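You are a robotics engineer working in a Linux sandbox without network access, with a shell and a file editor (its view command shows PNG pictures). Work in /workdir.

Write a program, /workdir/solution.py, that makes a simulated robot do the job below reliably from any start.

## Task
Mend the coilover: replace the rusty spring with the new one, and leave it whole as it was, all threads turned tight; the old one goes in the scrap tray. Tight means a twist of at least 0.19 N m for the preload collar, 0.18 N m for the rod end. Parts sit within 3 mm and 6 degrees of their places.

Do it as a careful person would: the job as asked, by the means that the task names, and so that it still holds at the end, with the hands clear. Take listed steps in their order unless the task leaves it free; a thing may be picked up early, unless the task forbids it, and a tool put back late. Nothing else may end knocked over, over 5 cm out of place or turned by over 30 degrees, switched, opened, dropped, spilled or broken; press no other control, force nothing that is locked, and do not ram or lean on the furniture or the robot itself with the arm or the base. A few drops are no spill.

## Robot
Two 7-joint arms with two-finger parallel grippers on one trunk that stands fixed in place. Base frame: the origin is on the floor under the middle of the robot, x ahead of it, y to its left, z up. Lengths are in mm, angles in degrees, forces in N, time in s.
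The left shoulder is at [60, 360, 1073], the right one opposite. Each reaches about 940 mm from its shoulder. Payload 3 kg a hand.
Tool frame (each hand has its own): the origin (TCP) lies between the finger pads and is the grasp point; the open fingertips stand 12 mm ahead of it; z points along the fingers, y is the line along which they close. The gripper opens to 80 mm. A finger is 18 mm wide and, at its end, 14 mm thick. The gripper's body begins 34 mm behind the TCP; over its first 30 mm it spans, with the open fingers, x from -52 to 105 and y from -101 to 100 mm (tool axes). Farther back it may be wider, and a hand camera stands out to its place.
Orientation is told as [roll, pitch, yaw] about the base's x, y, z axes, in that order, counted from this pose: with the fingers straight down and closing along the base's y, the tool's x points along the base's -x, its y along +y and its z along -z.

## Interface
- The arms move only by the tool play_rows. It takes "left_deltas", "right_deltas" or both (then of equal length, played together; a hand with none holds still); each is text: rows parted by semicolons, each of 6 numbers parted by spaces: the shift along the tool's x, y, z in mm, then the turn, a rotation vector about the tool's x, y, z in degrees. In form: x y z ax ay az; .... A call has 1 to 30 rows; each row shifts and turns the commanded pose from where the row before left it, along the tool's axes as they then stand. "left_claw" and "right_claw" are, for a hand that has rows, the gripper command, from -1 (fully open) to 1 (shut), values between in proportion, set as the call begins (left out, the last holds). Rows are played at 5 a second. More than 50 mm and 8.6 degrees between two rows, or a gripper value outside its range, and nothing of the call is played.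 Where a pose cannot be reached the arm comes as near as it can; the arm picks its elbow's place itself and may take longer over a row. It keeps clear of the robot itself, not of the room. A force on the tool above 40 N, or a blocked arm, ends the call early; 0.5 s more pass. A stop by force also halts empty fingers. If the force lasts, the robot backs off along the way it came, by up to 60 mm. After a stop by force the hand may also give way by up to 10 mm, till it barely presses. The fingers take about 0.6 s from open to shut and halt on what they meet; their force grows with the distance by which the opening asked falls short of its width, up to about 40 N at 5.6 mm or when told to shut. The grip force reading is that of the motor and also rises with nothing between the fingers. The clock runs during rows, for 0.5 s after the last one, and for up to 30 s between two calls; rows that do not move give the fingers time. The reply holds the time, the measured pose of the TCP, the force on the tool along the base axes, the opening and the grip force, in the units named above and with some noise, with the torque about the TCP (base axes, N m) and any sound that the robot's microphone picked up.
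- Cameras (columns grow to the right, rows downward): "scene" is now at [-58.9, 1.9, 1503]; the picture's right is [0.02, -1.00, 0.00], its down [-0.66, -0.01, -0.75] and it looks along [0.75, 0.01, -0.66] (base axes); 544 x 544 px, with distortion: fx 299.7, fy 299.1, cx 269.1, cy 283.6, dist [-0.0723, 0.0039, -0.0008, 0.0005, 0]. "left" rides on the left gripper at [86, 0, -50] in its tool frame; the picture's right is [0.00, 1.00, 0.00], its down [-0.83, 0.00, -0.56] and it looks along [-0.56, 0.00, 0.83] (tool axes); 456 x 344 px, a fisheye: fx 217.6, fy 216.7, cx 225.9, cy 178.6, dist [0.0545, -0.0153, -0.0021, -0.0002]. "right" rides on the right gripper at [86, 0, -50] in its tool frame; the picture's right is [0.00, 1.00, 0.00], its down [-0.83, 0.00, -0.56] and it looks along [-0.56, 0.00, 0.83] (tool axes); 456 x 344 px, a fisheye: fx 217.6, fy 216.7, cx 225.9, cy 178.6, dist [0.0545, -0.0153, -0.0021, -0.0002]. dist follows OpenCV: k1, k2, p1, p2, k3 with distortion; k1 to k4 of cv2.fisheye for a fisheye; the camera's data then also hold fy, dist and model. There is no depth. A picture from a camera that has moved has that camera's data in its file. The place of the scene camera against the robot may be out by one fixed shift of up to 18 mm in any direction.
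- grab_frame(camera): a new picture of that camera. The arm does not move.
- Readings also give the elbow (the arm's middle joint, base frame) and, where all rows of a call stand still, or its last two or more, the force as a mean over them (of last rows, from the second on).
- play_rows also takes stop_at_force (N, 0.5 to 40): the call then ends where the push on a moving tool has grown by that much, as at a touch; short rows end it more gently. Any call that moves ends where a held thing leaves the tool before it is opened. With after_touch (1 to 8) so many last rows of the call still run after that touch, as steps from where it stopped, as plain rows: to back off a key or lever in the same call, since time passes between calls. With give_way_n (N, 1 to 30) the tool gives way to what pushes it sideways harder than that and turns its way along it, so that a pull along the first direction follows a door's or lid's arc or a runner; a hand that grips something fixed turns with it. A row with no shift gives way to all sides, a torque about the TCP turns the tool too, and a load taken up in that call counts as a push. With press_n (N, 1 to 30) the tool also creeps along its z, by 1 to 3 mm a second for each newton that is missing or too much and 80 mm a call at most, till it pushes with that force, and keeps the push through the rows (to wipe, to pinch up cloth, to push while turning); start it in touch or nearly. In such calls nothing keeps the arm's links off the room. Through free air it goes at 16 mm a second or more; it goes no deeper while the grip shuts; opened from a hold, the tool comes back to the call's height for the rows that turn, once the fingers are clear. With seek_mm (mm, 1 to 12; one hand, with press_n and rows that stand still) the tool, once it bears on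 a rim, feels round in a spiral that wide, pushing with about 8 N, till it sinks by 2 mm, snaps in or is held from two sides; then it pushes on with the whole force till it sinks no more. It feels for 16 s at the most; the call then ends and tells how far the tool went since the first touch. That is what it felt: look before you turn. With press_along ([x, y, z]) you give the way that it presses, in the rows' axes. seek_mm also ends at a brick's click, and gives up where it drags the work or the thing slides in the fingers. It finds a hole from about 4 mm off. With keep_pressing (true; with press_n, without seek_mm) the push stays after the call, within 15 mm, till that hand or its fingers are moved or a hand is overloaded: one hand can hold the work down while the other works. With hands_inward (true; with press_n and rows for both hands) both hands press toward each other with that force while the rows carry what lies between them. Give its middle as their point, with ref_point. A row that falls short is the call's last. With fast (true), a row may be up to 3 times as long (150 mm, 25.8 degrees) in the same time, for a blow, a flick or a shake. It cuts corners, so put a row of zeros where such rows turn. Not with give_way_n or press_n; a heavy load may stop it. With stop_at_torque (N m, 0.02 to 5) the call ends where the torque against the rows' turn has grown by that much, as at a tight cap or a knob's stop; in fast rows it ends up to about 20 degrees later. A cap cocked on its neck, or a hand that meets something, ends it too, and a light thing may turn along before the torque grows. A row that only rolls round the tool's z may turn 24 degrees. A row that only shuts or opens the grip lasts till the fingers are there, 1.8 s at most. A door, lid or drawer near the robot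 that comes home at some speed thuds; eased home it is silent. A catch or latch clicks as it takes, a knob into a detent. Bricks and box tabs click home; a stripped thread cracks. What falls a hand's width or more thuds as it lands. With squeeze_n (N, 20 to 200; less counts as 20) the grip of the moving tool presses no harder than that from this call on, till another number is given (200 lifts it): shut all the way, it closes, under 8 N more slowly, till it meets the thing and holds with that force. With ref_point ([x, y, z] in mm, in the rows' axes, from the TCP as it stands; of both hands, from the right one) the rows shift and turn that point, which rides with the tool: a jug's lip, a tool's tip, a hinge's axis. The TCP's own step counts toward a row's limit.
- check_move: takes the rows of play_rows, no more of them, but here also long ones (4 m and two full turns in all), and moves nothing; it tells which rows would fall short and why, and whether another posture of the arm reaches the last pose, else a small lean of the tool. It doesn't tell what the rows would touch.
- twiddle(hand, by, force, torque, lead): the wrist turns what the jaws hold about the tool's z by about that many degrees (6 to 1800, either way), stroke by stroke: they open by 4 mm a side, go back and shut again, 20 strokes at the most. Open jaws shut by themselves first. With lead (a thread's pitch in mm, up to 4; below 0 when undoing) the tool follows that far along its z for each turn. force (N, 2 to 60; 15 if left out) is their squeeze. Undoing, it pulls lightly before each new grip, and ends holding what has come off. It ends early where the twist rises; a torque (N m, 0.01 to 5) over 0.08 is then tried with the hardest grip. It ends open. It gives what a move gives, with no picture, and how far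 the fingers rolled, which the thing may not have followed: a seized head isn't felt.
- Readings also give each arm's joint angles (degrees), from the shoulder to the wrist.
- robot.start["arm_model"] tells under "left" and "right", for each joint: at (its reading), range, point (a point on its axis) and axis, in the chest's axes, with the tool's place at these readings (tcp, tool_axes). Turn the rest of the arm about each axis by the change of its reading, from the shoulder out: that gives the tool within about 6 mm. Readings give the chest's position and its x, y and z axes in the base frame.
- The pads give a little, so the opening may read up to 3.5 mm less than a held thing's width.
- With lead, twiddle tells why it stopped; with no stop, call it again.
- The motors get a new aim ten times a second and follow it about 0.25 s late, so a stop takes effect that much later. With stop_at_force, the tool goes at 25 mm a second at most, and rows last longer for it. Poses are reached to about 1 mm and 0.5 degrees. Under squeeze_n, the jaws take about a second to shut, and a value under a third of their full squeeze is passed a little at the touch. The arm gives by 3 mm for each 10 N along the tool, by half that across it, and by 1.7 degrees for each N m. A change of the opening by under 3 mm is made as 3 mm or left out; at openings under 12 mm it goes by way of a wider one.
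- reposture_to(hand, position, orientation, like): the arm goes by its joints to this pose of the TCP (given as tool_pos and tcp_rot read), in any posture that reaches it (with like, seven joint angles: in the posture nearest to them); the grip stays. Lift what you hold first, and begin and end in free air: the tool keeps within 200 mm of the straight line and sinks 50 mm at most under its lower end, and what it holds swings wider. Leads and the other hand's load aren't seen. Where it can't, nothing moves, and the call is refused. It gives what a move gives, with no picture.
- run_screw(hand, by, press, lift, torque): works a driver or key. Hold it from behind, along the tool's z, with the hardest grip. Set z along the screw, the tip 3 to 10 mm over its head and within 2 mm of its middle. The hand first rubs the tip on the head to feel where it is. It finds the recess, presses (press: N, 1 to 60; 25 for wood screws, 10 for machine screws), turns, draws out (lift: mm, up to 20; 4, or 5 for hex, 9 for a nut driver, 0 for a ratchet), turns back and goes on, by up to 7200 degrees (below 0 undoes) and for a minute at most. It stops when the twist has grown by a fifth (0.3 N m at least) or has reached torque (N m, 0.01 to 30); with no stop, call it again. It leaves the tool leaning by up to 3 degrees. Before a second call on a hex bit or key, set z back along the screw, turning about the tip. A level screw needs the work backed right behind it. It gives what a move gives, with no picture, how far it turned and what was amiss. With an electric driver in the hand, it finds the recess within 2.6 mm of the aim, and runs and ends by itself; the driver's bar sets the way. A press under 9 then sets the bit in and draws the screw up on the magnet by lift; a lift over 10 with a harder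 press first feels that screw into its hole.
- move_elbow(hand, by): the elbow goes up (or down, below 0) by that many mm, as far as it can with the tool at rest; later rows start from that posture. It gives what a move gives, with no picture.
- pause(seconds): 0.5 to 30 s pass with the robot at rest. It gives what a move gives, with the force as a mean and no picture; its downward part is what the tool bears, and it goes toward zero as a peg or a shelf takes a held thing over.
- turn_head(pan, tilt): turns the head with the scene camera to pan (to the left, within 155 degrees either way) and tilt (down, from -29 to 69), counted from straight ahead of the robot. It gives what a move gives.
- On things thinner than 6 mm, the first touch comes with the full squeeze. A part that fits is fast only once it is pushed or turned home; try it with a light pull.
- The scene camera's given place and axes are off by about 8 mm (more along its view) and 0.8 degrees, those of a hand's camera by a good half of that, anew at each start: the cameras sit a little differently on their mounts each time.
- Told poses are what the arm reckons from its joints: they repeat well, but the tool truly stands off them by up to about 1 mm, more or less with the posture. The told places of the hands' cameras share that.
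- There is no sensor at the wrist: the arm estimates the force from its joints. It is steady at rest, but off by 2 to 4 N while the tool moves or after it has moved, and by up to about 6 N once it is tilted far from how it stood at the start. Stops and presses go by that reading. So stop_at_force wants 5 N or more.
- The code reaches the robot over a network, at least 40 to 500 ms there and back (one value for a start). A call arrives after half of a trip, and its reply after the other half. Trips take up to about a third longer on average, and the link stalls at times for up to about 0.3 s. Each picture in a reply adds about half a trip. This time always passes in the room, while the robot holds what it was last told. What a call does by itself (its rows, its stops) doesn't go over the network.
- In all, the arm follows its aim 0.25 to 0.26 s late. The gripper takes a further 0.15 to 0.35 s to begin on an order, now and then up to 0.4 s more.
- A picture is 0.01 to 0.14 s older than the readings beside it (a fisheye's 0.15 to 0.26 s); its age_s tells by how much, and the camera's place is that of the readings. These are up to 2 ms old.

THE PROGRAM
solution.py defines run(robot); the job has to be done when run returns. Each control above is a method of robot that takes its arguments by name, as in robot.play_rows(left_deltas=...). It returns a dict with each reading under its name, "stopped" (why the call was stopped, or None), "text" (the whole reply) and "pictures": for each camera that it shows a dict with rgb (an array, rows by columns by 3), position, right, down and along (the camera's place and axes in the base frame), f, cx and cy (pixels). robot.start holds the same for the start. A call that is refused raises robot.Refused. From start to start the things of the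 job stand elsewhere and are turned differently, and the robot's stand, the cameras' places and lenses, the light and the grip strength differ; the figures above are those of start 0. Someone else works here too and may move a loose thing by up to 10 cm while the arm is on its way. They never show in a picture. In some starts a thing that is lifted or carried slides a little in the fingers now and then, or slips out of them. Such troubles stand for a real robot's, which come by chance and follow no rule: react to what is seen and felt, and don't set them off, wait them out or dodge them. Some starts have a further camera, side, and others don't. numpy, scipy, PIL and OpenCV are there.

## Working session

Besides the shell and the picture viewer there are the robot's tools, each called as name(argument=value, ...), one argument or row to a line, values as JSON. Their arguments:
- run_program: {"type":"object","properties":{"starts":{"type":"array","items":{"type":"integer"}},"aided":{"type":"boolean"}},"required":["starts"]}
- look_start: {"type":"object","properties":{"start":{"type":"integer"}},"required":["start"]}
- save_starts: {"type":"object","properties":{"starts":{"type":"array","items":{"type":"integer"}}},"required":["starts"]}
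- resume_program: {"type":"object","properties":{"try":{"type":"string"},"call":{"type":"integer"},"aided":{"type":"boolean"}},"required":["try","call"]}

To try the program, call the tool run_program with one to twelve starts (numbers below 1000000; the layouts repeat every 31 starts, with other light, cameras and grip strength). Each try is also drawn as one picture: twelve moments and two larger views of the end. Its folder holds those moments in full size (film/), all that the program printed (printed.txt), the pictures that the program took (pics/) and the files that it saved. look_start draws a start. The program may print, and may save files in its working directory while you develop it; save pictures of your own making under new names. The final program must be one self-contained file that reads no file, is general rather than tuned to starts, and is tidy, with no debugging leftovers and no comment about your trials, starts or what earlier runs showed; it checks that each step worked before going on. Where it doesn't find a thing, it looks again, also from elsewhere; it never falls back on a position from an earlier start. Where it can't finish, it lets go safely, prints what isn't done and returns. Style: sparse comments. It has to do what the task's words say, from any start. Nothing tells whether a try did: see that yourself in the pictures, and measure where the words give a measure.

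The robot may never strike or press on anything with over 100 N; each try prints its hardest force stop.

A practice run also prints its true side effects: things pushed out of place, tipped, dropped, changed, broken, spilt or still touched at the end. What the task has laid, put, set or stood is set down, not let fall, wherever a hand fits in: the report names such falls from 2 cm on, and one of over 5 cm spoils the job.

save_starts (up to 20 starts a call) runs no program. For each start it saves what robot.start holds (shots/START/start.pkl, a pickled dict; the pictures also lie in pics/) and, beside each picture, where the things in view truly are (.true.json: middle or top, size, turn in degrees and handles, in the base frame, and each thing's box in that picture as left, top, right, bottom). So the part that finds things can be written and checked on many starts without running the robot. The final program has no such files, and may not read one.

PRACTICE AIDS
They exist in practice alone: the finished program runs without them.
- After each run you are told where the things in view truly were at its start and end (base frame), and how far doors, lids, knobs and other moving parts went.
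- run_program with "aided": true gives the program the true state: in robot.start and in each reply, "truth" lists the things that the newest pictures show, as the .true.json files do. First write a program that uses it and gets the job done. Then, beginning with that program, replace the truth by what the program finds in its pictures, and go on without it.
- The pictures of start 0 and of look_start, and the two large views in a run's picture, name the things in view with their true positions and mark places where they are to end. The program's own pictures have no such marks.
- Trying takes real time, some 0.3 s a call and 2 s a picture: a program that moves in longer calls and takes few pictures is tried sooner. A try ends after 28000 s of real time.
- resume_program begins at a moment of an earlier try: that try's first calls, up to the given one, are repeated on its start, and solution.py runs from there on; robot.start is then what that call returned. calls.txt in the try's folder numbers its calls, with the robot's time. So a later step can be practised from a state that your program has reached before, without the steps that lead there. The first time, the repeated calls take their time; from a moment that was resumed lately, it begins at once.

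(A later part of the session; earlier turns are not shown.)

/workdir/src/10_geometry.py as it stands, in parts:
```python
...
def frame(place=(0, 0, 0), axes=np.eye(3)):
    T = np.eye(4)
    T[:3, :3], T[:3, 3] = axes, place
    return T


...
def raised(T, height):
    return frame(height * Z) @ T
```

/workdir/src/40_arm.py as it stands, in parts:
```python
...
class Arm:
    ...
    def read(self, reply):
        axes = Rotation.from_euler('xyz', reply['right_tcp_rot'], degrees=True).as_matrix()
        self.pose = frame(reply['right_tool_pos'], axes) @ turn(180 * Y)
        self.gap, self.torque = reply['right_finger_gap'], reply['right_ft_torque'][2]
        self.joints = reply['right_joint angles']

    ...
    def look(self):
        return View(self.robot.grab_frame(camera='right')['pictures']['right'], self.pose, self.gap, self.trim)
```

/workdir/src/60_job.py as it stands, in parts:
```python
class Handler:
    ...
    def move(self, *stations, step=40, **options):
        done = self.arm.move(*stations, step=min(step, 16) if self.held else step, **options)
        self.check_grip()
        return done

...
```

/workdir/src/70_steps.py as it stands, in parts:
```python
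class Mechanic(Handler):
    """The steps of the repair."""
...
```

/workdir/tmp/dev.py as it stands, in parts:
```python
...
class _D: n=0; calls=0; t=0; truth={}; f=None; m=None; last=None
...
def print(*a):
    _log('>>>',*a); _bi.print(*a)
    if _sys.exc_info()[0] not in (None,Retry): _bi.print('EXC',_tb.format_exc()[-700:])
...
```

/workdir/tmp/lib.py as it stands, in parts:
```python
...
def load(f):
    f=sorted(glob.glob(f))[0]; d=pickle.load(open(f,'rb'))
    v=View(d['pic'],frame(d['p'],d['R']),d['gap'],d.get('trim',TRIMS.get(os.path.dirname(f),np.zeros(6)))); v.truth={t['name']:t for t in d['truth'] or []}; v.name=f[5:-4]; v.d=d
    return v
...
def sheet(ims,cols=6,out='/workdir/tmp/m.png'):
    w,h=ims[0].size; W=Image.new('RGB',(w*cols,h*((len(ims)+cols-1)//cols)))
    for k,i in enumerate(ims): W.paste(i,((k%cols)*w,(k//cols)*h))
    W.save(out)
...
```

```bash
cd /workdir; cat src/70_steps.py
```

```text
class Mechanic(Handler):
    """The steps of the repair."""

    def __init__(self, robot):
        super().__init__(robot)
        self.views = []

    def stow_left_arm(self):
        here = frame(self.robot.start['left_tool_pos']) @ turn(180 * Y)
        step = apply(inv(here), [480, 380, 1200]) / 10
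        self.robot.play_rows(left_deltas=rows_text([[*step, 0, 0, 0]] * 10))

    def find_seat(self, views):
        """The spring seat, told from other gold things by the rusty spring under it."""
        model = MODELS[SEAT]
        layers = [np.dstack([view.colours['gold'] * view.clear, view.clear]) for view in views]
        places = grid(range(500, 980, 8), range(-700, 200, 8), range(820, 1040, 8))
        for T in search(model, [np.eye(4)], places, views, layers):
            T, quality = fit(model, T, views, 4 * np.eye(3))
            below = at(T) - np.outer(range(20, 90, 5), Z)
            if quality > 0.15 and max(sample(view.colours['rust'], view.project(below)).mean() for view in views) > 0.3:
                return T

    def add_view(self, T):
        if self.arm.can([T]):
            self.arm.move(T, gap=80)
            self.views.append(self.arm.look())

    def recalibrate(self):
        trim = calibrate(self.views)
        if trim is None:
            raise Retry('the pictures have too little in common to calibrate the camera')
        self.arm.trim = trim

    def survey(self):
        self.bench, self.views, seat = None, [], None
        for y, yaw, lean in ((-420, 75, 20), (-250, 10, 0), (-60, -55, 20), (-560, 0, 10), (60, 40, 10), (-300, 10, 30)):
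            self.add_view(hand([640, y, 1120], yaw, lean))
            if len(self.views) >= 3:
                self.recalibrate()
                seat = self.find_seat(self.views)
                if seat is not None:
                    break
        else:
            raise Retry('the coilover is nowhere to be seen')
        wide, ahead = len(self.views), bearing(at(seat) - SHOULDER)
        for yaw, lean in ((0, 30), (160, 0), (80, 0), (-90, 0)):
            self.add_view(within_reach(hand(at(seat) + 95 * Z, ahead + yaw, lean) @ frame(-lean * Z), 3))
        self.recalibrate()
        self.bench = self.lay_out(seat, self.views[wide:])
        error = self.feel_height()
        self.arm.trim[:3] -= error * (inv(self.views[0].told) @ self.views[0].tool)[:3, 2]
        for view in self.views:
            view.adjust(self.arm.trim)
        level = self.bench.level + error
        self.bench = self.lay_out(raised(self.bench.where[SEAT], error), self.views[wide:])
        self.bench.rig[2, 3] = level
        self.heading = bearing(self.bench.where[END][:, 0])
        self.bench.chart(self.views)
        for name in (NEW, TRAY):
            if not self.recognise(name, self.views[:wide]):
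                self.locate(name)

    def lay_out(self, seat, near):
        seat, quality = fit(MODELS[SEAT], seat, near, 3 * np.eye(3), reaches=(12, 4, 3))
        if len(near) < 2 or quality < 0.15:
            raise Retry('the coilover cannot be seen from close by')
        rigs = [raised(seat, -HOME[SEAT]) @ turn(a * Z) for a in range(-90, 90, 15)]
        bench = Bench(max((fit(PLATE, T, self.views, [], [6 * Z], (8, 3)) for T in rigs), key=itemgetter(1))[0])
        end, quality = bench.on_axis(END, [bench.home(END)], near)
        if quality < 0.25:
            raise Retry('the rod end cannot be made out')
        bench.where.update({SEAT: seat, END: end, OLD: bench.home(OLD)})
        return bench

    def feel_height(self):
        """Touch the top of the rod end; how far that stands over its home."""
        place = apply(self.bench.home(END), 2 * MODELS[END].middle)
        top = hand(place + FINGERTIP * Z, bearing(place - SHOULDER))
        self.go(raised(top, 20), 0)
        if self.feel(raised(top, -8)):
            self.lose(END)
            raise Retry('the rod end is not on the rod')
        height = self.arm.pose[2, 3] - top[2, 3]
        self.move(raised(self.arm.pose, 20))
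        return height

    def eye_pose(self, height, yaw):
        """The tool pose that grips the rod end when it stands this high over its home."""
        return hand(at(self.bench.home(END)) + (height + FITTING[END][0].pose[2, 3]) * Z, yaw)

    def eye_yaw(self, heading, low):
        """The tool yaw that meets the eye's faces, within half a turn above this twist of the wrist."""
        low += middle_yaw(at(self.bench.rig))
        return low + (heading - low) % 180

    def reach_eye(self, low):
        """Grip the rod end on the rod, noting its height over its home and the tool's yaw."""
        where = self.bench.where
        self.height = self.feel_height()
        where[END][2, 3] = self.bench.home(END)[2, 3] + self.height
        self.yaw = self.eye_yaw(bearing(where[END][:, 0]), low)
        self.go(self.eye_pose(self.height + 40, self.yaw), 40)
        self.confirm(END)
        self.yaw += wrap(bearing(where[END][:, 0]) - self.yaw, 180)
        self.move(self.eye_pose(self.height + 30, self.yaw))
        if not self.feel(self.eye_pose(self.height, self.yaw)):
            raise Retry('the fingers do not get down to the rod end')
        self.grip_eye()

    def grip_eye(self):
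        self.arm.jaws(0)
        if not 9 < self.arm.gap < 13.5:
            raise Retry('the fingers did not close on the faces of the rod end')

    def wind_up(self, way, needed):
        """Take a new grip on the eye unless the wrist can turn this far already; how far it can then turn."""
        room = TWIST - way * (self.yaw - middle_yaw(at(self.bench.rig)))
        if room >= needed:
            return room
        self.move(self.eye_pose(self.height, self.yaw), gap=40)
        self.arm.roll(-180 * way, rise=0)
        self.yaw -= 180 * way
        self.grip_eye()
        return room + 180

    def turn_eye(self, angle, **stops):
        """Screw the gripped rod end, stroke by stroke; whether it went all the way."""
        way, done = np.sign(angle), True
        while done and abs(angle) > 0.5:
            stroke = way * min(abs(angle), self.wind_up(way, min(abs(angle), 40)))
            done = self.arm.roll(stroke, **stops)
            if not done:
                stroke += wrap(bearing(-self.arm.pose[:, 0]) - self.yaw - stroke)
            self.yaw, self.height, angle = self.yaw + stroke, self.height + stroke / 360 * PITCH, angle - stroke
        return done

    def is_caught(self):
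        """Raise the gripped rod end a little; whether the damper, which stands loose, rises with it."""
        arm = self.arm
        before = arm.look()
        arm.play([[0, 0, -3.5, 0, 0, 0]] * 2 + 2 * arm.REST)
        self.check_grip()
        seat = before.clear * before.cover([apply(self.bench.home(SEAT), ring(32, 10))], 8)
        change = abs(arm.look().colours['gold'] - before.colours['gold']) > 0.6
        caught = (seat * change).sum() < 0.03 * (seat * before.colours['gold']).sum()
        if caught:
            arm.play([[0, 0, 3.5, 0, 0, 0]] * 2)
        return caught

    def is_off(self, name):
        self.locate(name)
        return not self.bench.on_damper(self.bench.where[name])

    def remove_end(self):
        if self.is_off(END):
            return
        self.reach_eye(-TWIST)
        self.turn_eye(max((THREAD - self.height) / PITCH * 360 - 110, 0))
        for _ in range(6):
            self.turn_eye(self.wind_up(1, 130))  # in one stroke, so that the grip never opens on a free part
            if not self.is_caught():
                break
        else:
            raise Retry('the rod end does not come off')
        del self.bench.where[END]
        self.held, self.hold, self.width = END, inv(FITTING[END][0].pose), FITTING[END][0].width
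        self.sighting = self.gauge(self.hold, self.arm.look())
        self.lift_off()
        self.set_down(self.parking(END))

    def remove_seat(self):
        if not self.is_off(SEAT):
            goals = self.parking(SEAT)
            self.take(SEAT, goals)
            self.lift_off()
            self.set_down(goals)

    def guide_is_down(self):
        """Whether the white guide, and not the red collar, shows beneath the raised spring."""
        view = self.arm.look()
        top = view.project(apply(self.bench.home(OLD), [ring(radius, -1.5, 72) for radius in (21, 23, 25)]))
        shown = sample(view.clear * (1 - view.cover([apply(self.part, drum(28.5, -3, 40))])), top)
        white, red = ((shown * sample(view.colours[colour], top)).sum() for colour in ('steel', 'red'))
        return white > 3 * red + 0.2 * shown.sum()

    def shed_guide(self):
        """Raise the rusty spring a little, and shake off the guide if that sticks in its foot."""
        start = self.arm.pose
        for radius, level in ((0, 16), (2, 18), (2.5, 12), (3, 20), (3.5, 8), (4, 16)):
            shake = [frame(shift) @ start for shift in ring(radius, level, 4)[[0, 2, 1, 3] * 2] if radius]
            self.move(*shake, raised(start, 16), step=6)
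            if self.guide_is_down():
                return
        self.feel(start)
        self.release()
        raise Retry('the spring guide stays stuck in the rusty spring')

    def in_tray(self, T):
        return (abs(apply(inv(self.bench.where[TRAY]) @ T, MODELS[OLD].hull))[:, :2] < [60, 85]).all()

    def tray_goals(self):
        tray = self.bench.where[TRAY]
        spots = sorted(apply(tray, grid([-14, 0, 14], [-36, -18, 0, 18, 36], [3])),
                       key=lambda p: norm(p - SHOULDER) + 0.02 * norm(p - at(tray)) ** 2)
        others = cKDTree(self.bench.obstacles(OLD).data[:, :2])
        spot = max(spots, key=lambda p: min(others.query(p[:2])[0], 38))
        return [frame(spot) @ turn(a * Z) for a in AROUND]

    def scrap_spring(self):
        if self.is_off(OLD) and self.in_tray(self.bench.where[OLD]):
            return
        self.locate(TRAY)
        self.take(OLD, self.tray_goals())
        if self.bench.on_damper(self.part):
            self.shed_guide()
        self.lift_off()
        self.carry(self.tray_goals())
        if not self.recognise(TRAY, [self.arm.look()]):
            self.lose(TRAY)
            self.locate(TRAY)
        self.set_down(self.tray_goals())
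        self.confirm(OLD)
        if not self.in_tray(self.bench.where[OLD]):
            raise Retry('the rusty spring is not in the tray')

    def is_home(self, name):
        T = self.bench.where[name]
        ways_up = [T] if name == SEAT else [T, T @ MODELS[name].flip]
        return min(apart(name, T, self.bench.home(name)) for T in ways_up) < 2.5

    def slide_on(self, name):
        """Fit a part that drops over the damper's rod."""
        bench = self.bench
        self.locate(name)
        if self.is_home(name):
            return
        goals = [bench.home(name) @ turn(a * Z) for a in AROUND]
        self.take(name, goals)
        self.lift_off()
        goal = self.carry(goals)
        if name == SEAT and self.width > 50:  # fingers on its rim would meet the spring
            goal = raised(goal, 19)
        if name == NEW and self.lower(goal, -25) < 27:
            self.has_slid()
        for shift in np.r_[[0 * Z], ring(1.5, 0, 4), ring(3, 0, 6, 30)]:
            self.move(frame(shift + (self.part[2, 3] - goal[2, 3] + 1) * Z) @ goal @ inv(self.hold))
            if self.lower(frame(shift) @ goal) < 1.5:
                break
            if self.has_slid():
                raise Retry(f'the {name} slid in the fingers')
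        else:
            raise Retry(f'the {name} does not go down to its place')
        self.release()
        self.confirm(name)
        if not self.is_home(name):
            raise Retry(f'the {name} does not sit in its place')

    def start_end(self):
        """Set the rod end on the rod and turn it until the thread has caught."""
        bench, arm = self.bench, self.arm
        yaw = self.eye_yaw(self.heading + CLAMPING, -30)
        goals = [self.eye_pose(THREAD, yaw) @ inv(g.pose) for g in FITTING[END]]
        self.take(END, goals)
        self.lift_off()
        goal = self.carry(goals)
        if self.slid:
            raise Retry('the rod end slid in the fingers')
        seat, _ = fit(MODELS[SEAT], bench.where[SEAT], [arm.look()], [X, Y])
        for shift in np.r_[[0 * Z] * 2, ring(1.5, 0, 4)] + (at(seat) - at(goal)) * [1, 1, 0]:
            self.move(frame(shift + 6 * Z) @ goal @ inv(self.hold))
            if abs(self.lower(frame(shift) @ goal) - 0.5) < 2.5 and not self.has_slid():
                angle = -min(twist_of(arm.pose) + TWIST, 200)
                arm.play([[0, 0, 1.5, 0, 0, 0]])
                arm.roll(angle, step=12)
                self.check_grip()
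                if self.is_caught():
                    return self.release()
            self.move(raised(arm.pose, 6))
            if self.has_slid() or self.slid:
                break
        raise Retry('the thread of the rod end does not catch')

    def feel_twist(self):
        """Turn the rod end on by 12 degrees; how much more twist that takes than the same turn with open jaws."""
        arm, torques = self.arm, []
        for _ in range(4):
            self.turn_eye(-3)
            torques.append(arm.torque)
        arm.jaws(40)
        arm.roll(12)
        for _ in range(4):
            arm.roll(-3)
            torques.append(-arm.torque)
        return sum(torques) / 4

    def tighten(self):
        """Screw the rod end down by half turns that end facing as it did before, and by less once it begins to bite."""
        self.reach_eye(TWIST - 180)
        angle = (self.height - 0.4) / PITCH * 360
        angle += wrap(self.yaw - angle - self.heading + 2, 180)
        for _ in range(12):
            self.turn_eye(-max(angle - 12, 0), stop_at_torque=0.8)
            twist = self.feel_twist()
            if twist > TIGHT:
                break
            angle = 18 if twist > 0.12 else 180
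            self.grip_eye()
        else:
            raise Retry('the rod end does not get tight')
        self.bench.where[END] = self.bench.home(END) @ turn((self.yaw - bearing(self.bench.rig[:, 0])) * Z)
        self.arm.rise(45)
        if abs(self.feel_height()) > 1:
            raise Retry('the rod end binds before it is down')

    def refit_end(self):
        if self.is_off(END):
            self.start_end()
        self.tighten()

    def attempt(self, step):
        for again in range(12):
            try:
                if again:
                    self.clear_hand()
                step()
                return True
            except Exception as trouble:
                print(f'Held up: {trouble}.')
        return False

    def withdraw(self):
        """Let go safely and take the hand out of the way."""
        if not self.attempt(self.clear_hand) and self.held:
            self.arm.move(raised(self.arm.pose, self.bench.level - self.arm.pose[2, 3]), step=4, stop_at_force=6)
            self.release()
        if self.bench:
            self.attempt(lambda: self.travel(hand([560, -300, self.bench.level + 380]), 80))

    def steps(self):
        return [('find the coilover, the new spring and the tray', self.survey),
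                ('take off the rod end', self.remove_end),
                ('take off the spring seat', self.remove_seat),
                ('put the rusty spring in the tray', self.scrap_spring),
                ('fit the new spring', lambda: self.slide_on(NEW)),
                ('refit the spring seat', lambda: self.slide_on(SEAT)),
                ('refit and tighten the rod end', self.refit_end)]


def run(robot):
    mechanic = Mechanic(robot)
    mechanic.attempt(mechanic.stow_left_arm)
    steps = mechanic.steps()
    while steps and mechanic.attempt(steps[0][1]):
        steps.pop(0)
    mechanic.withdraw()
    print('Not done: ' + '; '.join(name for name, _ in steps) + '.' if steps else 'The coilover is mended.')
```

```bash
cd /workdir; cat tmp/build.py tmp/dev.py tmp/x_resume.py tmp/x_lab.py tmp/lg.sh tmp/ed.py tmp/lib.py; ls runs/028_start13 | head -80
```

```text
import glob,sys
s=''.join(open(f).read() for f in sorted(glob.glob('/workdir/src/*.py')))
for extra in sys.argv[1:]: s+=open('/workdir/tmp/%s.py'%extra).read()
open('/workdir/solution.py','w').write(s); exec(compile(s,'solution.py','exec'),{}); print(len(s.split('\n')),'lines')

# ---- dev hooks
import pickle as _pk, sys as _sys, time as _time, traceback as _tb, builtins as _bi
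np.set_printoptions(precision=1, suppress=True, linewidth=200)
_N={NEW:'spring',OLD:'rusty spring',SEAT:'top spring seat',END:'rod end',TRAY:'scrap tray'}
class _D: n=0; calls=0; t=0; truth={}; f=None; m=None; last=None
def _log(*a):
    if _D.f is None: _D.f=open('log.txt','w')
    _bi.print('[%3d %5.0f]'%(_D.calls,_D.t),*a,file=_D.f,flush=True)
def print(*a):
    _log('>>>',*a); _bi.print(*a)
    if _sys.exc_info()[0] not in (None,Retry): _bi.print('EXC',_tb.format_exc()[-700:])
def _ps(name,T):
    if T is None: return 'None'
    c=apply(T,MODELS[name].middle); s='%s yaw %.0f tilt %.0f'%(c,bearing(T[:,0]),tilt(T)); t=_D.truth.get(_N[name])
    return s+(' ERR %s (yaw %.0f tilt %d)'%(c-t['centre'],t['yaw'],t['tilt']) if t else '')
class _Robot:
    def __init__(s,r): s._r=r; s.start=r.start; s.Refused=r.Refused
    def __getattr__(s,k):
        def f(**kw):
            _D.calls+=1; r=getattr(s._r,k)(**kw); _D.t=r.get('time',_D.t)
            if k=='grab_frame': _D.raw=r.get('truth'); _D.truth={t['name']:t for t in r.get('truth') or []}
            elif k=='check_move':
                if 'every row' not in r['text']: _log('   check:',r['text'][:170])
            else:
                _D.last=r
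                ex=[l[:110] for l in r['text'].split('\n') if not l.startswith(('left_','right_','chest','head','time','right joints','left joints'))]
                _log('     .',r['right_tool_pos'],r['right_tcp_rot'],'F',r['right_contact_force'],'Tz',r['right_ft_torque'][2],'gap',r['right_finger_gap'],'q',np.rint(r['right_joint angles']).astype(int),*ex)
            return r
        return f
def _wrap(cls,name,after=None,before=None):
    f=getattr(cls,name)
    def g(self,*a,**k):
        if before: _log(name,before(self,*a))
        r=f(self,*a,**k)
        if after: _log('  ',name,after(self,r,*a))
        return r
    setattr(cls,name,g)
def _saved(s,v):
    _D.n+=1; fr=_sys._getframe(2); tag='%03d_%s'%(_D.n,fr.f_code.co_name)
    _pk.dump(dict(pic=v.picture,truth=_D.raw,p=at(s.pose),R=s.pose[:3,:3],gap=s.gap,trim=s.trim),open(tag+'.pkl','wb')); return tag
_wrap(Arm,'look',_saved)
_wrap(Bench,'on_axis',lambda s,r,n,*a:'%s q %.2f %s'%(n,r[1],_ps(n,r[0])))
_wrap(Bench,'on_bench',lambda s,r,n,*a:'%s q %.2f %s'%(n,r[1],_ps(n,r[0])))
_wrap(Bench,'free_spot',lambda s,r,*a:r)
_m=Bench.match
def _match(s,n,T,v):
    r=_m(s,n,T,v)
    if _sys._getframe(1).f_code.co_name not in ('on_bench','<genexpr>'): _log('   match %s q %.2f %s'%(n,r[1],_ps(n,r[0])))
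    return r
Bench.match=_match
_g=Handler.gauge
def _gauge(s,h,v,doubt=1):
    r=_g(s,h,v,doubt)
    if doubt==1: _log('   gauge q %.2f'%r[1],at(r[0]),'turn',turn_of(r[0]@inv(h)),_ps(s.held,v.tool@r[0]))
    return r
Handler.gauge=_gauge
_wrap(Handler,'has_slid',lambda s,r:'%s hold %s %s'%(r,at(s.hold),_ps(s.held,s.part)))
_wrap(Handler,'lower',lambda s,r,*a:'%.1f'%r)
_wrap(Handler,'close_on',before=lambda s,n,g:'%s grasp %s lean %.0f twist %.0f'%(n,at(g.pose),180-tilt(s.arm.pose),twist_of(s.arm.pose)))
_wrap(Mechanic,'recalibrate',lambda s,r:str(np.round(s.arm.trim,2).tolist()))
_wrap(Mechanic,'feel_height',lambda s,r:'%.1f'%r)
_wrap(Mechanic,'feel_twist',lambda s,r:'%.2f yaw %.0f h %.2f'%(r,s.yaw,s.height))
_wrap(Mechanic,'is_caught',lambda s,r:r)
_wrap(Mechanic,'guide_is_down',lambda s,r:(r,_D.truth.get('spring guide',{}).get('centre')))
def _state(m,tag):
    d={k:v for k,v in m.__dict__.items() if k not in('robot','arm','views','bench')}
    _pk.dump((d,m.bench and {k:(np.float32(v) if k in('cells','space') else v) for k,v in m.bench.__dict__.items()},m.arm.trim),open('state_%s.pk'%tag,'wb'))
_at=Mechanic.attempt
def _attempt(s,step):
    _D.m=s; _log('=====STEP',getattr(step,'__name__','')); _state(s,'%03d'%_D.calls); return _at(s,step)
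Mechanic.attempt=_attempt
_run=run
def run(robot):
    try: _run(_Robot(robot))
    except Exception: print(_tb.format_exc()[-900:])
    _log('END cpu %.0f'%_time.process_time())

def _restore(robot,path):
    m=Mechanic(robot); d,b,trim=_pk.load(open(path,'rb')); m.__dict__.update(d); m.bench=Bench(b['rig']); m.bench.__dict__.update(b); m.arm.trim=trim; return m

def _run(robot):
    m=_restore(robot,'/workdir/runs/016_start2/state_180.pk'); arm=m.arm
    m.bench.where[SEAT]=frame([711,-323,739])@MODELS[SEAT].flip; m.bench.where[END]=frame([655,-320,739])@turn(180*Z)@MODELS[END].rests[2]; arm.move(raised(arm.pose,100))
    for place,yaw in (([600,-130,850],20),([620,-100,850],130),([620,-100,850],-60)):
        if not m.attempt(lambda:m.take(NEW,m.parking(NEW))): return
        m.lift_off(); T=hand(place,yaw,0); T=raised(T,750-MODELS[NEW].lowest(T@m.hold)); m.travel(T); m.last_seen[NEW]=m.part; m.held=None; arm.jaws(80); arm.move(raised(T,60))
        m.attempt(lambda:m.slide_on(NEW))
    m.withdraw()
#!/bin/bash
# lg.sh run from to [all]
awk -v a=$2 -v b=$3 '{n=substr($0,2,3)+0} n>=a && n<=b' runs/$1/log.txt | { if [ -z "$4" ]; then grep -v '\]      \.'; else cat; fi; } | sed 's/stopped in row/STOP/; s/(right hand): //; s/ \+/ /g' | cut -c1-185
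def edit(p,*pairs):
    """(old,new) or (from,upto,new)"""
    p='/workdir/'+p; s=open(p).read()
    for a,b,*c in pairs:
        if c: i=s.index(a); j=s.index(b,i) if b else len(s); s=s[:i]+c[0]+s[j:]
        else: assert s.count(a)==1,(a,s.count(a)); s=s.replace(a,b)
    open(p,'w').write(s)
import glob,pickle,sys,os,time
for _f in sorted(glob.glob('/workdir/src/*.py')): exec(compile(open(_f).read(),_f,'exec'))
from PIL import Image,ImageDraw
np.set_printoptions(precision=2,suppress=True,linewidth=200)
NAMES={NEW:'spring',OLD:'rusty spring',SEAT:'top spring seat',END:'rod end',TRAY:'scrap tray','guide':'spring guide','damper':'damper'}
TRIMS=pickle.load(open('/workdir/tmp/trims.pkl','rb')) if os.path.exists('/workdir/tmp/trims.pkl') else {}
def load(f):
    f=sorted(glob.glob(f))[0]; d=pickle.load(open(f,'rb'))
    v=View(d['pic'],frame(d['p'],d['R']),d['gap'],d.get('trim',TRIMS.get(os.path.dirname(f),np.zeros(6)))); v.truth={t['name']:t for t in d['truth'] or []}; v.name=f[5:-4]; v.d=d
    return v
def true(v,name):
    t=v.truth.get(NAMES[name])
    return t and (np.array(t['centre']),t['yaw'],t['tilt'])
def overlay(v,model,T,size=310,text='',count=None):
    P,_=outline(model,T,at(v.camera),count or 100+len(model.shells[0])); uv=v.project(P)
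    c=(uv.max(0)+uv.min(0))/2; h=max((uv.max(0)-uv.min(0)).max()/2*1.15,12)+4; s=size/2/h
    M=np.array([[-s,0,size/2+s*c[0]],[0,-s,size/2+s*c[1]]])
    im=cv2.warpAffine(np.asarray(v.picture['rgb']),M,(size,size),flags=cv2.INTER_CUBIC)
    ok=sample(v.clear,uv)>.99
    for q,o in zip(uv@M[:,:2].T+M[:,2],ok): cv2.circle(im,(int(round(q[0])),int(round(q[1]))),1,(0,255,0) if o else (255,0,255),-1)
    i=Image.fromarray(im); ImageDraw.Draw(i).text((3,3),v.name+'\n'+text,fill=(0,255,255)); return i
def sheet(ims,cols=6,out='/workdir/tmp/m.png'):
    w,h=ims[0].size; W=Image.new('RGB',(w*cols,h*((len(ims)+cols-1)//cols)))
    for k,i in enumerate(ims): W.paste(i,((k%cols)*w,(k//cols)*h))
    W.save(out)
def crop(v,c,mm=34,size=300):
    w=unit(c-at(v.camera)); r=unit(np.cross(w,Z)); dn=np.cross(w,r)
    u,vv=np.meshgrid(np.linspace(-mm,mm,size),np.linspace(-mm,mm,size))
    m=v.project(c+u[...,None]*r+vv[...,None]*dn).astype(np.float32)
    i=Image.fromarray(cv2.remap(v.rgb,m[...,0],m[...,1],cv2.INTER_CUBIC)); ImageDraw.Draw(i).text((3,3),v.name,fill=(0,255,255)); return i
001_add_view.pkl
002_add_view.pkl
003_add_view.pkl
004_add_view.pkl
005_add_view.pkl
006_add_view.pkl
007_add_view.pkl
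008_confirm.pkl
009_is_caught.pkl
010_is_caught.pkl
011_remove_end.pkl
012_watch_out.pkl
013_has_slid.pkl
014_has_slid.pkl
015_confirm.pkl
016_confirm.pkl
017_close_on.pkl
018_locate.pkl
019_locate.pkl
020_locate.pkl
021_locate.pkl
022_locate.pkl
023_locate.pkl
024_locate.pkl
025_locate.pkl
026_locate.pkl
027_locate.pkl
028_locate.pkl
029_locate.pkl
030_locate.pkl
031_locate.pkl
032_locate.pkl
033_locate.pkl
034_locate.pkl
035_watch_out.pkl
036_bears_out.pkl
037_locate.pkl
038_locate.pkl
039_locate.pkl
040_locate.pkl
041_locate.pkl
042_locate.pkl
043_locate.pkl
044_locate.pkl
045_locate.pkl
046_locate.pkl
047_locate.pkl
048_locate.pkl
049_locate.pkl
050_locate.pkl
051_locate.pkl
052_locate.pkl
053_locate.pkl
054_locate.pkl
055_locate.pkl
056_locate.pkl
057_watch_out.pkl
058_bears_out.pkl
059_locate.pkl
060_locate.pkl
061_locate.pkl
062_locate.pkl
063_locate.pkl
064_locate.pkl
065_locate.pkl
066_locate.pkl
067_locate.pkl
068_locate.pkl
069_locate.pkl
070_locate.pkl
071_locate.pkl
072_locate.pkl
073_locate.pkl
074_locate.pkl
075_locate.pkl
076_locate.pkl
077_locate.pkl
078_locate.pkl
079_watch_out.pkl
080_bears_out.pkl
```

```bash
cd /workdir; sed -n 95,115p runs/028_start13/calls.txt | cut -c1-220; sed -n 95,115p runs/028_start14/calls.txt | cut -c1-220
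```

```text
95 161.2 s play_rows
96 161.4 s check_move
97 164.0 s play_rows
98 164.1 s grab_frame
99 165.4 s play_rows
100 168.2 s play_rows
101 168.3 s grab_frame
102 169.7 s play_rows
103 171.1 s play_rows
104 172.3 s play_rows
105 172.4 s grab_frame
106 174.3 s play_rows
107 174.4 s check_move
108 176.1 s play_rows
109 176.9 s play_rows
110 178.4 s play_rows
111 180.0 s play_rows
112 180.1 s check_move
113 181.7 s play_rows
114 181.8 s grab_frame
115 181.9 s check_move
95 194.0 s play_rows
96 194.5 s check_move
97 197.7 s play_rows
98 198.1 s grab_frame
99 199.9 s play_rows
100 203.1 s play_rows
101 203.5 s grab_frame
102 205.3 s play_rows
103 207.0 s play_rows
104 208.6 s play_rows
105 209.0 s grab_frame
106 211.4 s play_rows
107 211.9 s check_move
108 214.1 s play_rows
109 215.3 s play_rows
110 217.0 s play_rows
111 219.0 s play_rows
112 219.4 s check_move
113 221.5 s play_rows
114 221.8 s grab_frame
115 222.4 s check_move
```

```bash
cd /workdir; ls runs/028_start13/state* runs/028_start14/state* runs/028_start12/state*; bash tmp/lg.sh 028_start13 94 114 all; bash tmp/lg.sh 028_start12 88 110 all
```

```text
runs/028_start12/state_000.pk
runs/028_start12/state_001.pk
runs/028_start12/state_026.pk
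runs/028_start12/state_102.pk
runs/028_start12/state_123.pk
runs/028_start12/state_152.pk
runs/028_start12/state_174.pk
runs/028_start12/state_256.pk
runs/028_start12/state_404.pk
runs/028_start12/state_406.pk
runs/028_start13/state_000.pk
runs/028_start13/state_001.pk
runs/028_start13/state_026.pk
runs/028_start13/state_095.pk
runs/028_start13/state_783.pk
runs/028_start13/state_785.pk
runs/028_start14/state_000.pk
runs/028_start14/state_001.pk
runs/028_start14/state_026.pk
runs/028_start14/state_095.pk
runs/028_start14/state_836.pk
runs/028_start14/state_838.pk
[ 94 160] . [629.8, -89.7, 771.6] [0.0, 0.0, 30.1] F [0.4, -1.1, 0.4] Tz 0.08 gap 44.1 q [ 10 42 16 107 -19 34 8]
[ 95 161] . [630.0, -90.3, 811.5] [0.0, 0.0, 30.1] F [-0.4, -0.4, -1.0] Tz 0.06 gap 44.1 q [ 9 37 17 108 -17 37 6]
[ 95 161] =====STEP remove_seat
[ 95 161] free_spot [620. 50. 739.7]
[ 97 164] . [807.5, -128.3, 982.2] [0.1, 0.1, -0.3] F [-0.9, -1.4, -1.7] Tz -0.02 gap 44.1 q [12 54 11 50 -9 77 21]
[ 97 164] close_on spring seat grasp [ 0. 0. 23.6] lean 0 twist -61
[ 98 164] look 015_confirm
[ 98 164] on_axis spring seat q 0.35 [ 807.7 -128.8 929.5] yaw -2 tilt 0 ERR [-0.3 1.2 0.5] (yaw -87 tilt 0)
[ 99 165] . [807.4, -128.4, 982.2] [0.1, 0.1, -0.3] F [-0.9, -1.4, -1.7] Tz -0.01 gap 44.1 q [12 54 11 50 -9 77 21]
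[100 168] . [808.1, -129.7, 946.7] [-0.4, 0.2, 0.2] F [-0.4, -1.1, 1.0] Tz 0.02 gap 44.1 q [ 12 55 11 53 -10 73 20]
[101 168] look 016_confirm
[101 168] on_axis spring seat q 0.45 [ 808.3 -128.7 929. ] yaw -4 tilt 0 ERR [0.3 1.3 0. ] (yaw -87 tilt 0)
[102 170] . [808.0, -128.9, 945.6] [0.0, -0.4, 0.2] F [-0.6, -1.2, 0.1] Tz 0.07 gap 44.1 q [ 11 54 11 55 -10 72 20]
[103 171] . [808.4, -128.9, 942.4] [0.0, 0.0, 0.7] F [0.0, -0.9, 4.8] Tz 0.13 gap 44.1 q [ 11 55 11 54 -10 72 20]
[104 172] . [809.1, -128.8, 942.8] [0.1, 0.1, 0.7] F [-1.2, -1.5, 5.6] Tz 0.05 gap 27.2 q [11 55 11 53 -9 73 20]
[105 172] look 017_close_on
[105 172] gauge q 0.44 [ 0.6 0.4 23.4] turn [-0. 0.6 0. ] [ 808.6 -128.4 928.9] yaw -3 tilt 1 ERR [ 0.6 0.6 -0.1] (yaw -87 tilt 0)
[106 174] . [808.4, -128.6, 977.4] [0.1, 0.3, 0.8] F [0.4, -0.3, -4.2] Tz -0.16 gap 27.2 q [12 54 11 50 -9 77 20]
[108 176] . [758.6, -80.8, 993.6] [0.0, -0.3, 9.4] F [0.8, -2.8, -0.6] Tz 0.06 gap 0.0 q [ 13 43 14 67 -10 71 17] STOP 6 the held thing left the tool; the commanded pose is now the meas
[109 177] . [758.8, -81.1, 994.1] [0.1, -0.2, 9.3] F [0.0, -2.3, -1.7] Tz 0.02 gap 0.0 q [ 13 43 14 67 -10 71 17]
[109 177] >>> Held up: the spring seat slipped out of the fingers.
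[110 178] . [758.7, -81.1, 994.0] [0.1, -0.2, 9.3] F [0.0, -2.3, -1.6] Tz 0.02 gap 44.1 q [ 13 43 14 67 -10 71 17]
[111 180] . [758.7, -81.3, 1023.7] [0.1, -0.2, 9.3] F [-0.5, 0.0, -0.2] Tz 0.01 gap 44.1 q [13 42 14 64 -9 75 16]
[113 182] . [693.0, -106.0, 999.5] [-0.2, -8.1, 22.0] F [2.6, -0.6, -0.2] Tz -0.11 gap 80.0 q [ 7 24 17 100 -9 49 5]
[114 182] look 018_locate
[ 88 152] . [656.2, -54.5, 1001.9] [0.1, 0.1, 57.8] F [-1.0, 0.0, 0.1] Tz 0.11 gap 0.0 q [ 10 26 20 94 -10 61 -25] heard: thud STOP 22 the held thing left the tool; the commanded pose i
[ 89 153] . [655.9, -54.2, 1002.1] [0.1, 0.1, 57.9] F [-0.2, 0.4, -0.1] Tz 0.06 gap 0.0 q [ 10 26 20 94 -10 61 -25]
[ 89 153] >>> Held up: the rod end slipped out of the fingers.
[ 90 154] . [655.9, -54.2, 1002.1] [0.1, 0.1, 57.9] F [-0.4, 0.5, 0.0] Tz 0.06 gap 44.2 q [ 10 26 20 94 -10 61 -25]
[ 91 156] . [656.6, -54.3, 1031.8] [0.1, 0.1, 57.9] F [-0.3, 0.3, -1.2] Tz -0.01 gap 44.2 q [ 10 25 20 92 -9 65 -26]
[ 93 158] . [593.9, -86.4, 999.9] [0.2, -7.9, 27.0] F [0.0, 0.0, 0.5] Tz 0.09 gap 79.9 q [ 10 10 17 119 -4 43 3]
[ 94 158] look 012_locate
[ 96 161] . [664.1, -122.5, 1000.5] [-0.2, -7.8, 97.1] F [-0.8, -0.2, 0.8] Tz -0.18 gap 79.9 q [ -2 22 24 103 -1 55 -76]
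[ 97 161] look 013_locate
[ 97 161] on_bench rod end q 0.52 [568.4 -72.8 746.3] yaw 145 tilt 96 ERR [-0.6 -0.8 -0.7] (yaw -36 tilt 96)
[ 99 166] . [585.5, -63.1, 881.2] [0.1, 0.0, 29.5] F [-0.9, 0.3, 0.4] Tz -0.05 gap 79.9 q [ 18 25 11 116 -7 40 4]
[100 166] look 014_watch_out
[100 166] match new spring q 0.59 [ 700.6 -190.3 792.2] yaw 61 tilt 0 ERR [ 3.6 -2.3 -0.8] (yaw 50 tilt 0)
[101 168] . [585.8, -63.1, 826.3] [0.2, 0.0, 29.6] F [-0.2, -1.1, 0.3] Tz -0.02 gap 79.9 q [ 19 31 10 115 -9 35 6]
[102 168] look 015_bears_out
[102 168] match rod end q 0.47 [569.1 -72.2 746.3] yaw 146 tilt 96 ERR [ 0.1 -0.2 -0.7] (yaw -36 tilt 96)
[102 168] on_bench rod end q 0.32 [567. -74.1 750.6] yaw -123 tilt 78 ERR [-2. -2.1 3.6] (yaw -36 tilt 96)
[102 168] =====STEP remove_seat
[102 168] free_spot [ 700. -330. 739.5]
[104 172] . [807.4, -130.9, 983.9] [-0.3, 0.0, -0.1] F [-0.4, -0.6, 0.7] Tz -0.06 gap 43.9 q [16 53 3 50 -3 77 18]
[104 172] close_on spring seat grasp [ 0. 0. 23.6] lean 0 twist -60
[105 172] look 016_confirm
[105 172] on_axis spring seat q 0.34 [ 808.2 -130.4 929.2] yaw -4 tilt 0 ERR [ 0.2 -0.4 0.2] (yaw -88 tilt 0)
[106 174] . [808.5, -130.0, 983.5] [0.2, 0.0, -0.1] F [0.4, 0.1, 0.3] Tz -0.01 gap 43.9 q [15 53 3 50 -2 77 18]
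[107 176] . [808.1, -130.8, 946.4] [0.2, 0.0, 0.4] F [-0.4, -0.7, 0.1] Tz 0.1 gap 43.9 q [15 54 3 54 -3 72 18]
[108 176] look 017_confirm
[108 176] on_axis spring seat q 0.41 [ 807.7 -130.6 929.2] yaw -3 tilt 0 ERR [-0.3 -0.6 0.2] (yaw -88 tilt 0)
[109 178] . [808.1, -130.7, 946.5] [-0.3, 0.0, -0.1] F [-0.2, 0.8, -0.3] Tz 0.04 gap 43.9 q [16 54 3 54 -3 72 18]
[110 179] . [808.5, -130.3, 942.6] [-0.3, 0.0, -0.1] F [-0.8, 0.5, 2.1] Tz -0.16 gap 43.9 q [16 54 3 54 -3 72 18] STOP 3 the force on the tool changed by as much as was asked; the comma
```

```bash
cd /workdir; cat > tmp/x_lab.py <<'E'

def _tr(tag,m):
    m.arm.look(); print(tag,'gap',m.arm.gap,_D.last and _D.last['right_contact_force'],*['%s %s t%d;'%(n[:6],np.array(_D.truth[n]['centre']),_D.truth[n]['tilt']) for n in ('rusty spring','top spring seat','spring guide','damper') if n in _D.truth])
def _run(robot):
    import os
    m=Mechanic(robot); arm=m.arm
    s=arm.pose; y=s[:3,1]
    _tr('base',m)
    arm.move(raised(s,9),step=6); _tr('9',m)
    arm.move(raised(s,25),step=6); _tr('25',m)
    for r in (2,4,7,10):
        for sgn in (1,-1):
            arm.move(frame(sgn*r*y)@raised(s,25),step=6); _tr('side %d'%(sgn*r),m)
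    arm.move(raised(s,25),step=6); _tr('25',m)
    arm.move(raised(s,35),step=6); _tr('35',m)
E
python3 tmp/build.py dev x_resume x_lab
```

```text
1414 lines
```

resume_program(
  try="028_start13",
  call=105,
  aided=true,
)

```text
start 13: the program ran to its end; ended at 192 s after 25 calls; force stops 0; side effects: co seat is still touched; picture: runs/029_start13/film.png
truly, at the start (base frame, mm): damper middle [808.0, -130.0, 850.0], turned -90.0 degrees; spring guide middle [808.0, -130.0, 822.0], turned -89.0 degrees; bump stop middle [808.0, -130.0, 893.0], turned -90.0 degrees; spring middle [717.0, -266.0, 793.0], turned -101.0 degrees; top spring seat middle [808.0, -130.0, 929.0], turned -90.0 degrees; preload collar middle [808.0, -130.0, 810.0], turned -90.0 degrees; rod end middle [808.0, -130.0, 960.0], turned -90.0 degrees; rusty spring middle [808.0, -130.0, 872.0], turned -90.0 degrees; scrap top [822.0, 85.0, 744.0], turned -90.0 degrees
truly, at the end (base frame, mm): damper middle [808.0, -130.0, 850.0], turned -88.0 degrees; spring guide middle [808.0, -130.0, 822.0], turned -87.0 degrees; bump stop middle [808.0, -131.0, 894.0], turned -87.0 degrees; spring middle [717.0, -266.0, 793.0], turned -101.0 degrees; top spring seat middle [808.0, -129.0, 964.0], turned -87.0 degrees; preload collar middle [808.0, -130.0, 810.0], turned -88.0 degrees; rod end middle [630.0, -90.0, 761.0], turned -150.0 degrees; rusty spring middle [808.0, -130.0, 872.0], turned -87.0 degrees; scrap top [822.0, 85.0, 744.0], turned -90.0 degrees; scrap tray middle [822.0, 85.0, 760.0], turned -90.0 degrees; peg board middle [793.0, -420.0, 749.0], turned -90.0 degrees; leaflet middle [1142.0, 69.0, 873.0], turned -85.0 degrees
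base gap 27.2 None rusty  [ 808. -130.  872.] t0; top sp [ 809. -129.  929.] t0; spring [ 808. -130.  822.] t0; damper [ 808. -130.  850.] t0;
9 gap 27.2 [0.3, 0.0, -5.0] rusty  [ 808. -130.  877.] t0; top sp [ 808. -129.  934.] t0; spring [ 807. -130.  823.] t0; damper [ 808. -130.  850.] t0;
25 gap 27.2 [-0.2, -1.5, -4.6] rusty  [ 809. -130.  898.] t0; top sp [ 808. -129.  955.] t0; spring [ 807. -130.  823.] t0; damper [ 808. -130.  850.] t0;
side 2 gap 27.2 [-0.6, -1.9, -3.3] rusty  [ 809. -128.  898.] t0; top sp [ 809. -127.  955.] t0; spring [ 807. -130.  823.] t0; damper [ 808. -130.  850.] t0;
side -2 gap 27.0 [-0.5, -0.3, -3.7] rusty  [ 808. -132.  897.] t0; top sp [ 808. -131.  954.] t0; spring [ 807. -130.  823.] t0; damper [ 808. -130.  850.] t0;
side 4 gap 27.2 [-0.4, -2.3, -3.2] rusty  [ 808. -127.  898.] t0; top sp [ 808. -126.  955.] t1; spring [ 807. -129.  823.] t1; damper [ 808. -129.  850.] t1;
side -4 gap 27.0 [1.0, 0.2, -0.3] rusty  [ 808. -130.  872.] t0; top sp [ 809. -133.  954.] t0; spring [ 808. -130.  822.] t0; damper [ 808. -130.  850.] t0;
side 7 gap 27.0 [0.3, -1.4, -0.2] rusty  [ 808. -130.  872.] t0; top sp [ 809. -123.  954.] t0; spring [ 808. -130.  822.] t0; damper [ 808. -130.  850.] t0;
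side -7 gap 27.0 [1.2, 1.1, -1.2] rusty  [ 808. -130.  872.] t0; top sp [ 809. -136.  955.] t0; spring [ 808. -130.  822.] t0; damper [ 808. -130.  850.] t0;
side 10 gap 27.0 [0.7, -1.3, -0.3] rusty  [ 808. -130.  872.] t0; top sp [ 808. -119.  954.] t0; spring [ 808. -130.  822.] t0; damper [ 808. -130.  850.] t0;
side -10 gap 27.0 [-0.6, -0.1, -1.4] rusty  [ 808. -130.  872.] t0; top sp [ 809. -139.  955.] t0; spring [ 808. -130.  822.] t0; damper [ 808. -130.  850.] t0;
25 gap 27.0 [0.2, -2.3, -1.6] rusty  [ 808. -130.  872.] t0; top sp [ 808. -129.  954.] t1; spring [ 808. -130.  822.] t0; damper [ 808. -130.  850.] t0;
35 gap 27.0 [0.3, -1.5, -1.6] rusty  [ 808. -130.  872.] t0; top sp [ 808. -129.  964.] t0; spring [ 808. -130.  822.] t0; damper [ 808. -130.  850.] t0;
```

```bash
cd /workdir
cat > tmp/x_lab.py <<'E'

def _tr(tag,m):
    m.arm.look(); print(tag,'gap',m.arm.gap,_D.last and _D.last['right_contact_force'],*['%s %s t%d;'%(n[:6],np.array(_D.truth[n]['centre']),_D.truth[n]['tilt']) for n in ('rusty spring','top spring seat','damper') if n in _D.truth])
def _run(robot):
    import os
    m=Mechanic(robot); arm=m.arm
    s=arm.pose; y=s[:3,1]
    _tr('base',m)
    arm.move(raised(s,10),step=6); arm.move(raised(s,10),step=6); _tr('10',m)
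    for r in (2,4,6):
        arm.move(*[frame(sgn*r*y)@raised(s,10) for sgn in (1,-1,1,-1,0)],step=6); _tr('wiggle %d'%(r),m)
    arm.move(raised(s,25),step=6); _tr('25',m)
    for r in (3,4,6):
        arm.move(*[frame(sgn*r*y)@raised(s,25) for sgn in (1,-1,1,-1,0)],step=6); _tr('wiggle %d'%(r),m)
E
python3 tmp/build.py dev x_resume x_lab
cat > tmp/t5.py <<'E'
exec(open('/workdir/tmp/lib.py').read())
ims=[]
for k in (1,2,3,12,13):
    v=load('runs/029_start13/%03d_*.pkl'%k); ims.append(Image.fromarray(v.rgb))
sheet(ims,3)
E
python3 tmp/t5.py
```

```text
1413 lines
```

resume_program(
  try="028_start14",
  call=105,
  aided=true,
)

```text
start 14: the program ran to its end; ended at 237 s after 18 calls; force stops 0; side effects: co seat is still touched; picture: runs/030_start14/film.png
truly, at the start (base frame, mm): damper middle [808.0, -180.0, 850.0], turned -90.0 degrees; spring guide middle [808.0, -180.0, 822.0], turned -89.0 degrees; bump stop middle [808.0, -180.0, 893.0], turned -90.0 degrees; spring middle [815.0, -340.0, 793.0], turned -133.0 degrees; top spring seat middle [808.0, -180.0, 929.0], turned -90.0 degrees; preload collar middle [808.0, -180.0, 810.0], turned -90.0 degrees; rod end middle [808.0, -180.0, 960.0], turned -90.0 degrees; rusty spring middle [808.0, -180.0, 872.0], turned -90.0 degrees; scrap top [822.0, 35.0, 744.0], turned -90.0 degrees
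truly, at the end (base frame, mm): damper middle [808.0, -180.0, 850.0], turned -88.0 degrees; spring guide middle [808.0, -179.0, 822.0], turned -88.0 degrees; bump stop middle [808.0, -180.0, 894.0], turned -86.0 degrees; spring middle [815.0, -340.0, 793.0], turned -133.0 degrees; top spring seat middle [809.0, -179.0, 954.0], turned -87.0 degrees; preload collar middle [808.0, -180.0, 810.0], turned -88.0 degrees; rod end middle [638.0, -81.0, 761.0], turned -150.0 degrees; rusty spring middle [808.0, -179.0, 872.0], turned -88.0 degrees; scrap top [822.0, 35.0, 744.0], turned -90.0 degrees; scrap tray middle [822.0, 35.0, 760.0], turned -90.0 degrees; peg board middle [793.0, -470.0, 749.0], turned -90.0 degrees; leaflet middle [1148.0, 57.0, 873.0], turned -101.0 degrees
base gap 26.9 None rusty  [ 808. -180.  872.] t0; top sp [ 809. -179.  929.] t0; damper [ 808. -180.  850.] t0;
10 gap 26.9 [0.0, -0.3, -2.7] rusty  [ 809. -180.  884.] t0; top sp [ 808. -179.  941.] t1; damper [ 808. -180.  850.] t0;
wiggle 2 gap 26.9 [-0.4, -0.2, -3.8] rusty  [ 809. -179.  883.] t0; top sp [ 809. -178.  940.] t0; damper [ 808. -180.  850.] t0;
wiggle 4 gap 26.9 [0.0, -1.0, -2.7] rusty  [ 808. -179.  872.] t0; top sp [ 809. -179.  941.] t1; damper [ 808. -180.  850.] t0;
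wiggle 6 gap 26.9 [0.3, 0.2, -1.8] rusty  [ 808. -179.  872.] t0; top sp [ 808. -178.  940.] t0; damper [ 808. -180.  850.] t0;
25 gap 26.9 [0.1, -0.9, -0.5] rusty  [ 808. -179.  872.] t0; top sp [ 809. -178.  954.] t0; damper [ 808. -180.  850.] t0;
wiggle 3 gap 26.9 [-0.5, -0.3, -0.8] rusty  [ 808. -179.  872.] t0; top sp [ 809. -180.  954.] t0; damper [ 808. -180.  850.] t0;
wiggle 4 gap 26.9 [-1.0, -0.8, -0.8] rusty  [ 808. -179.  872.] t0; top sp [ 808. -179.  954.] t0; damper [ 808. -180.  850.] t0;
wiggle 6 gap 26.9 [0.7, -0.6, -0.9] rusty  [ 808. -179.  872.] t0; top sp [ 809. -179.  954.] t0; damper [ 808. -180.  850.] t0;
```

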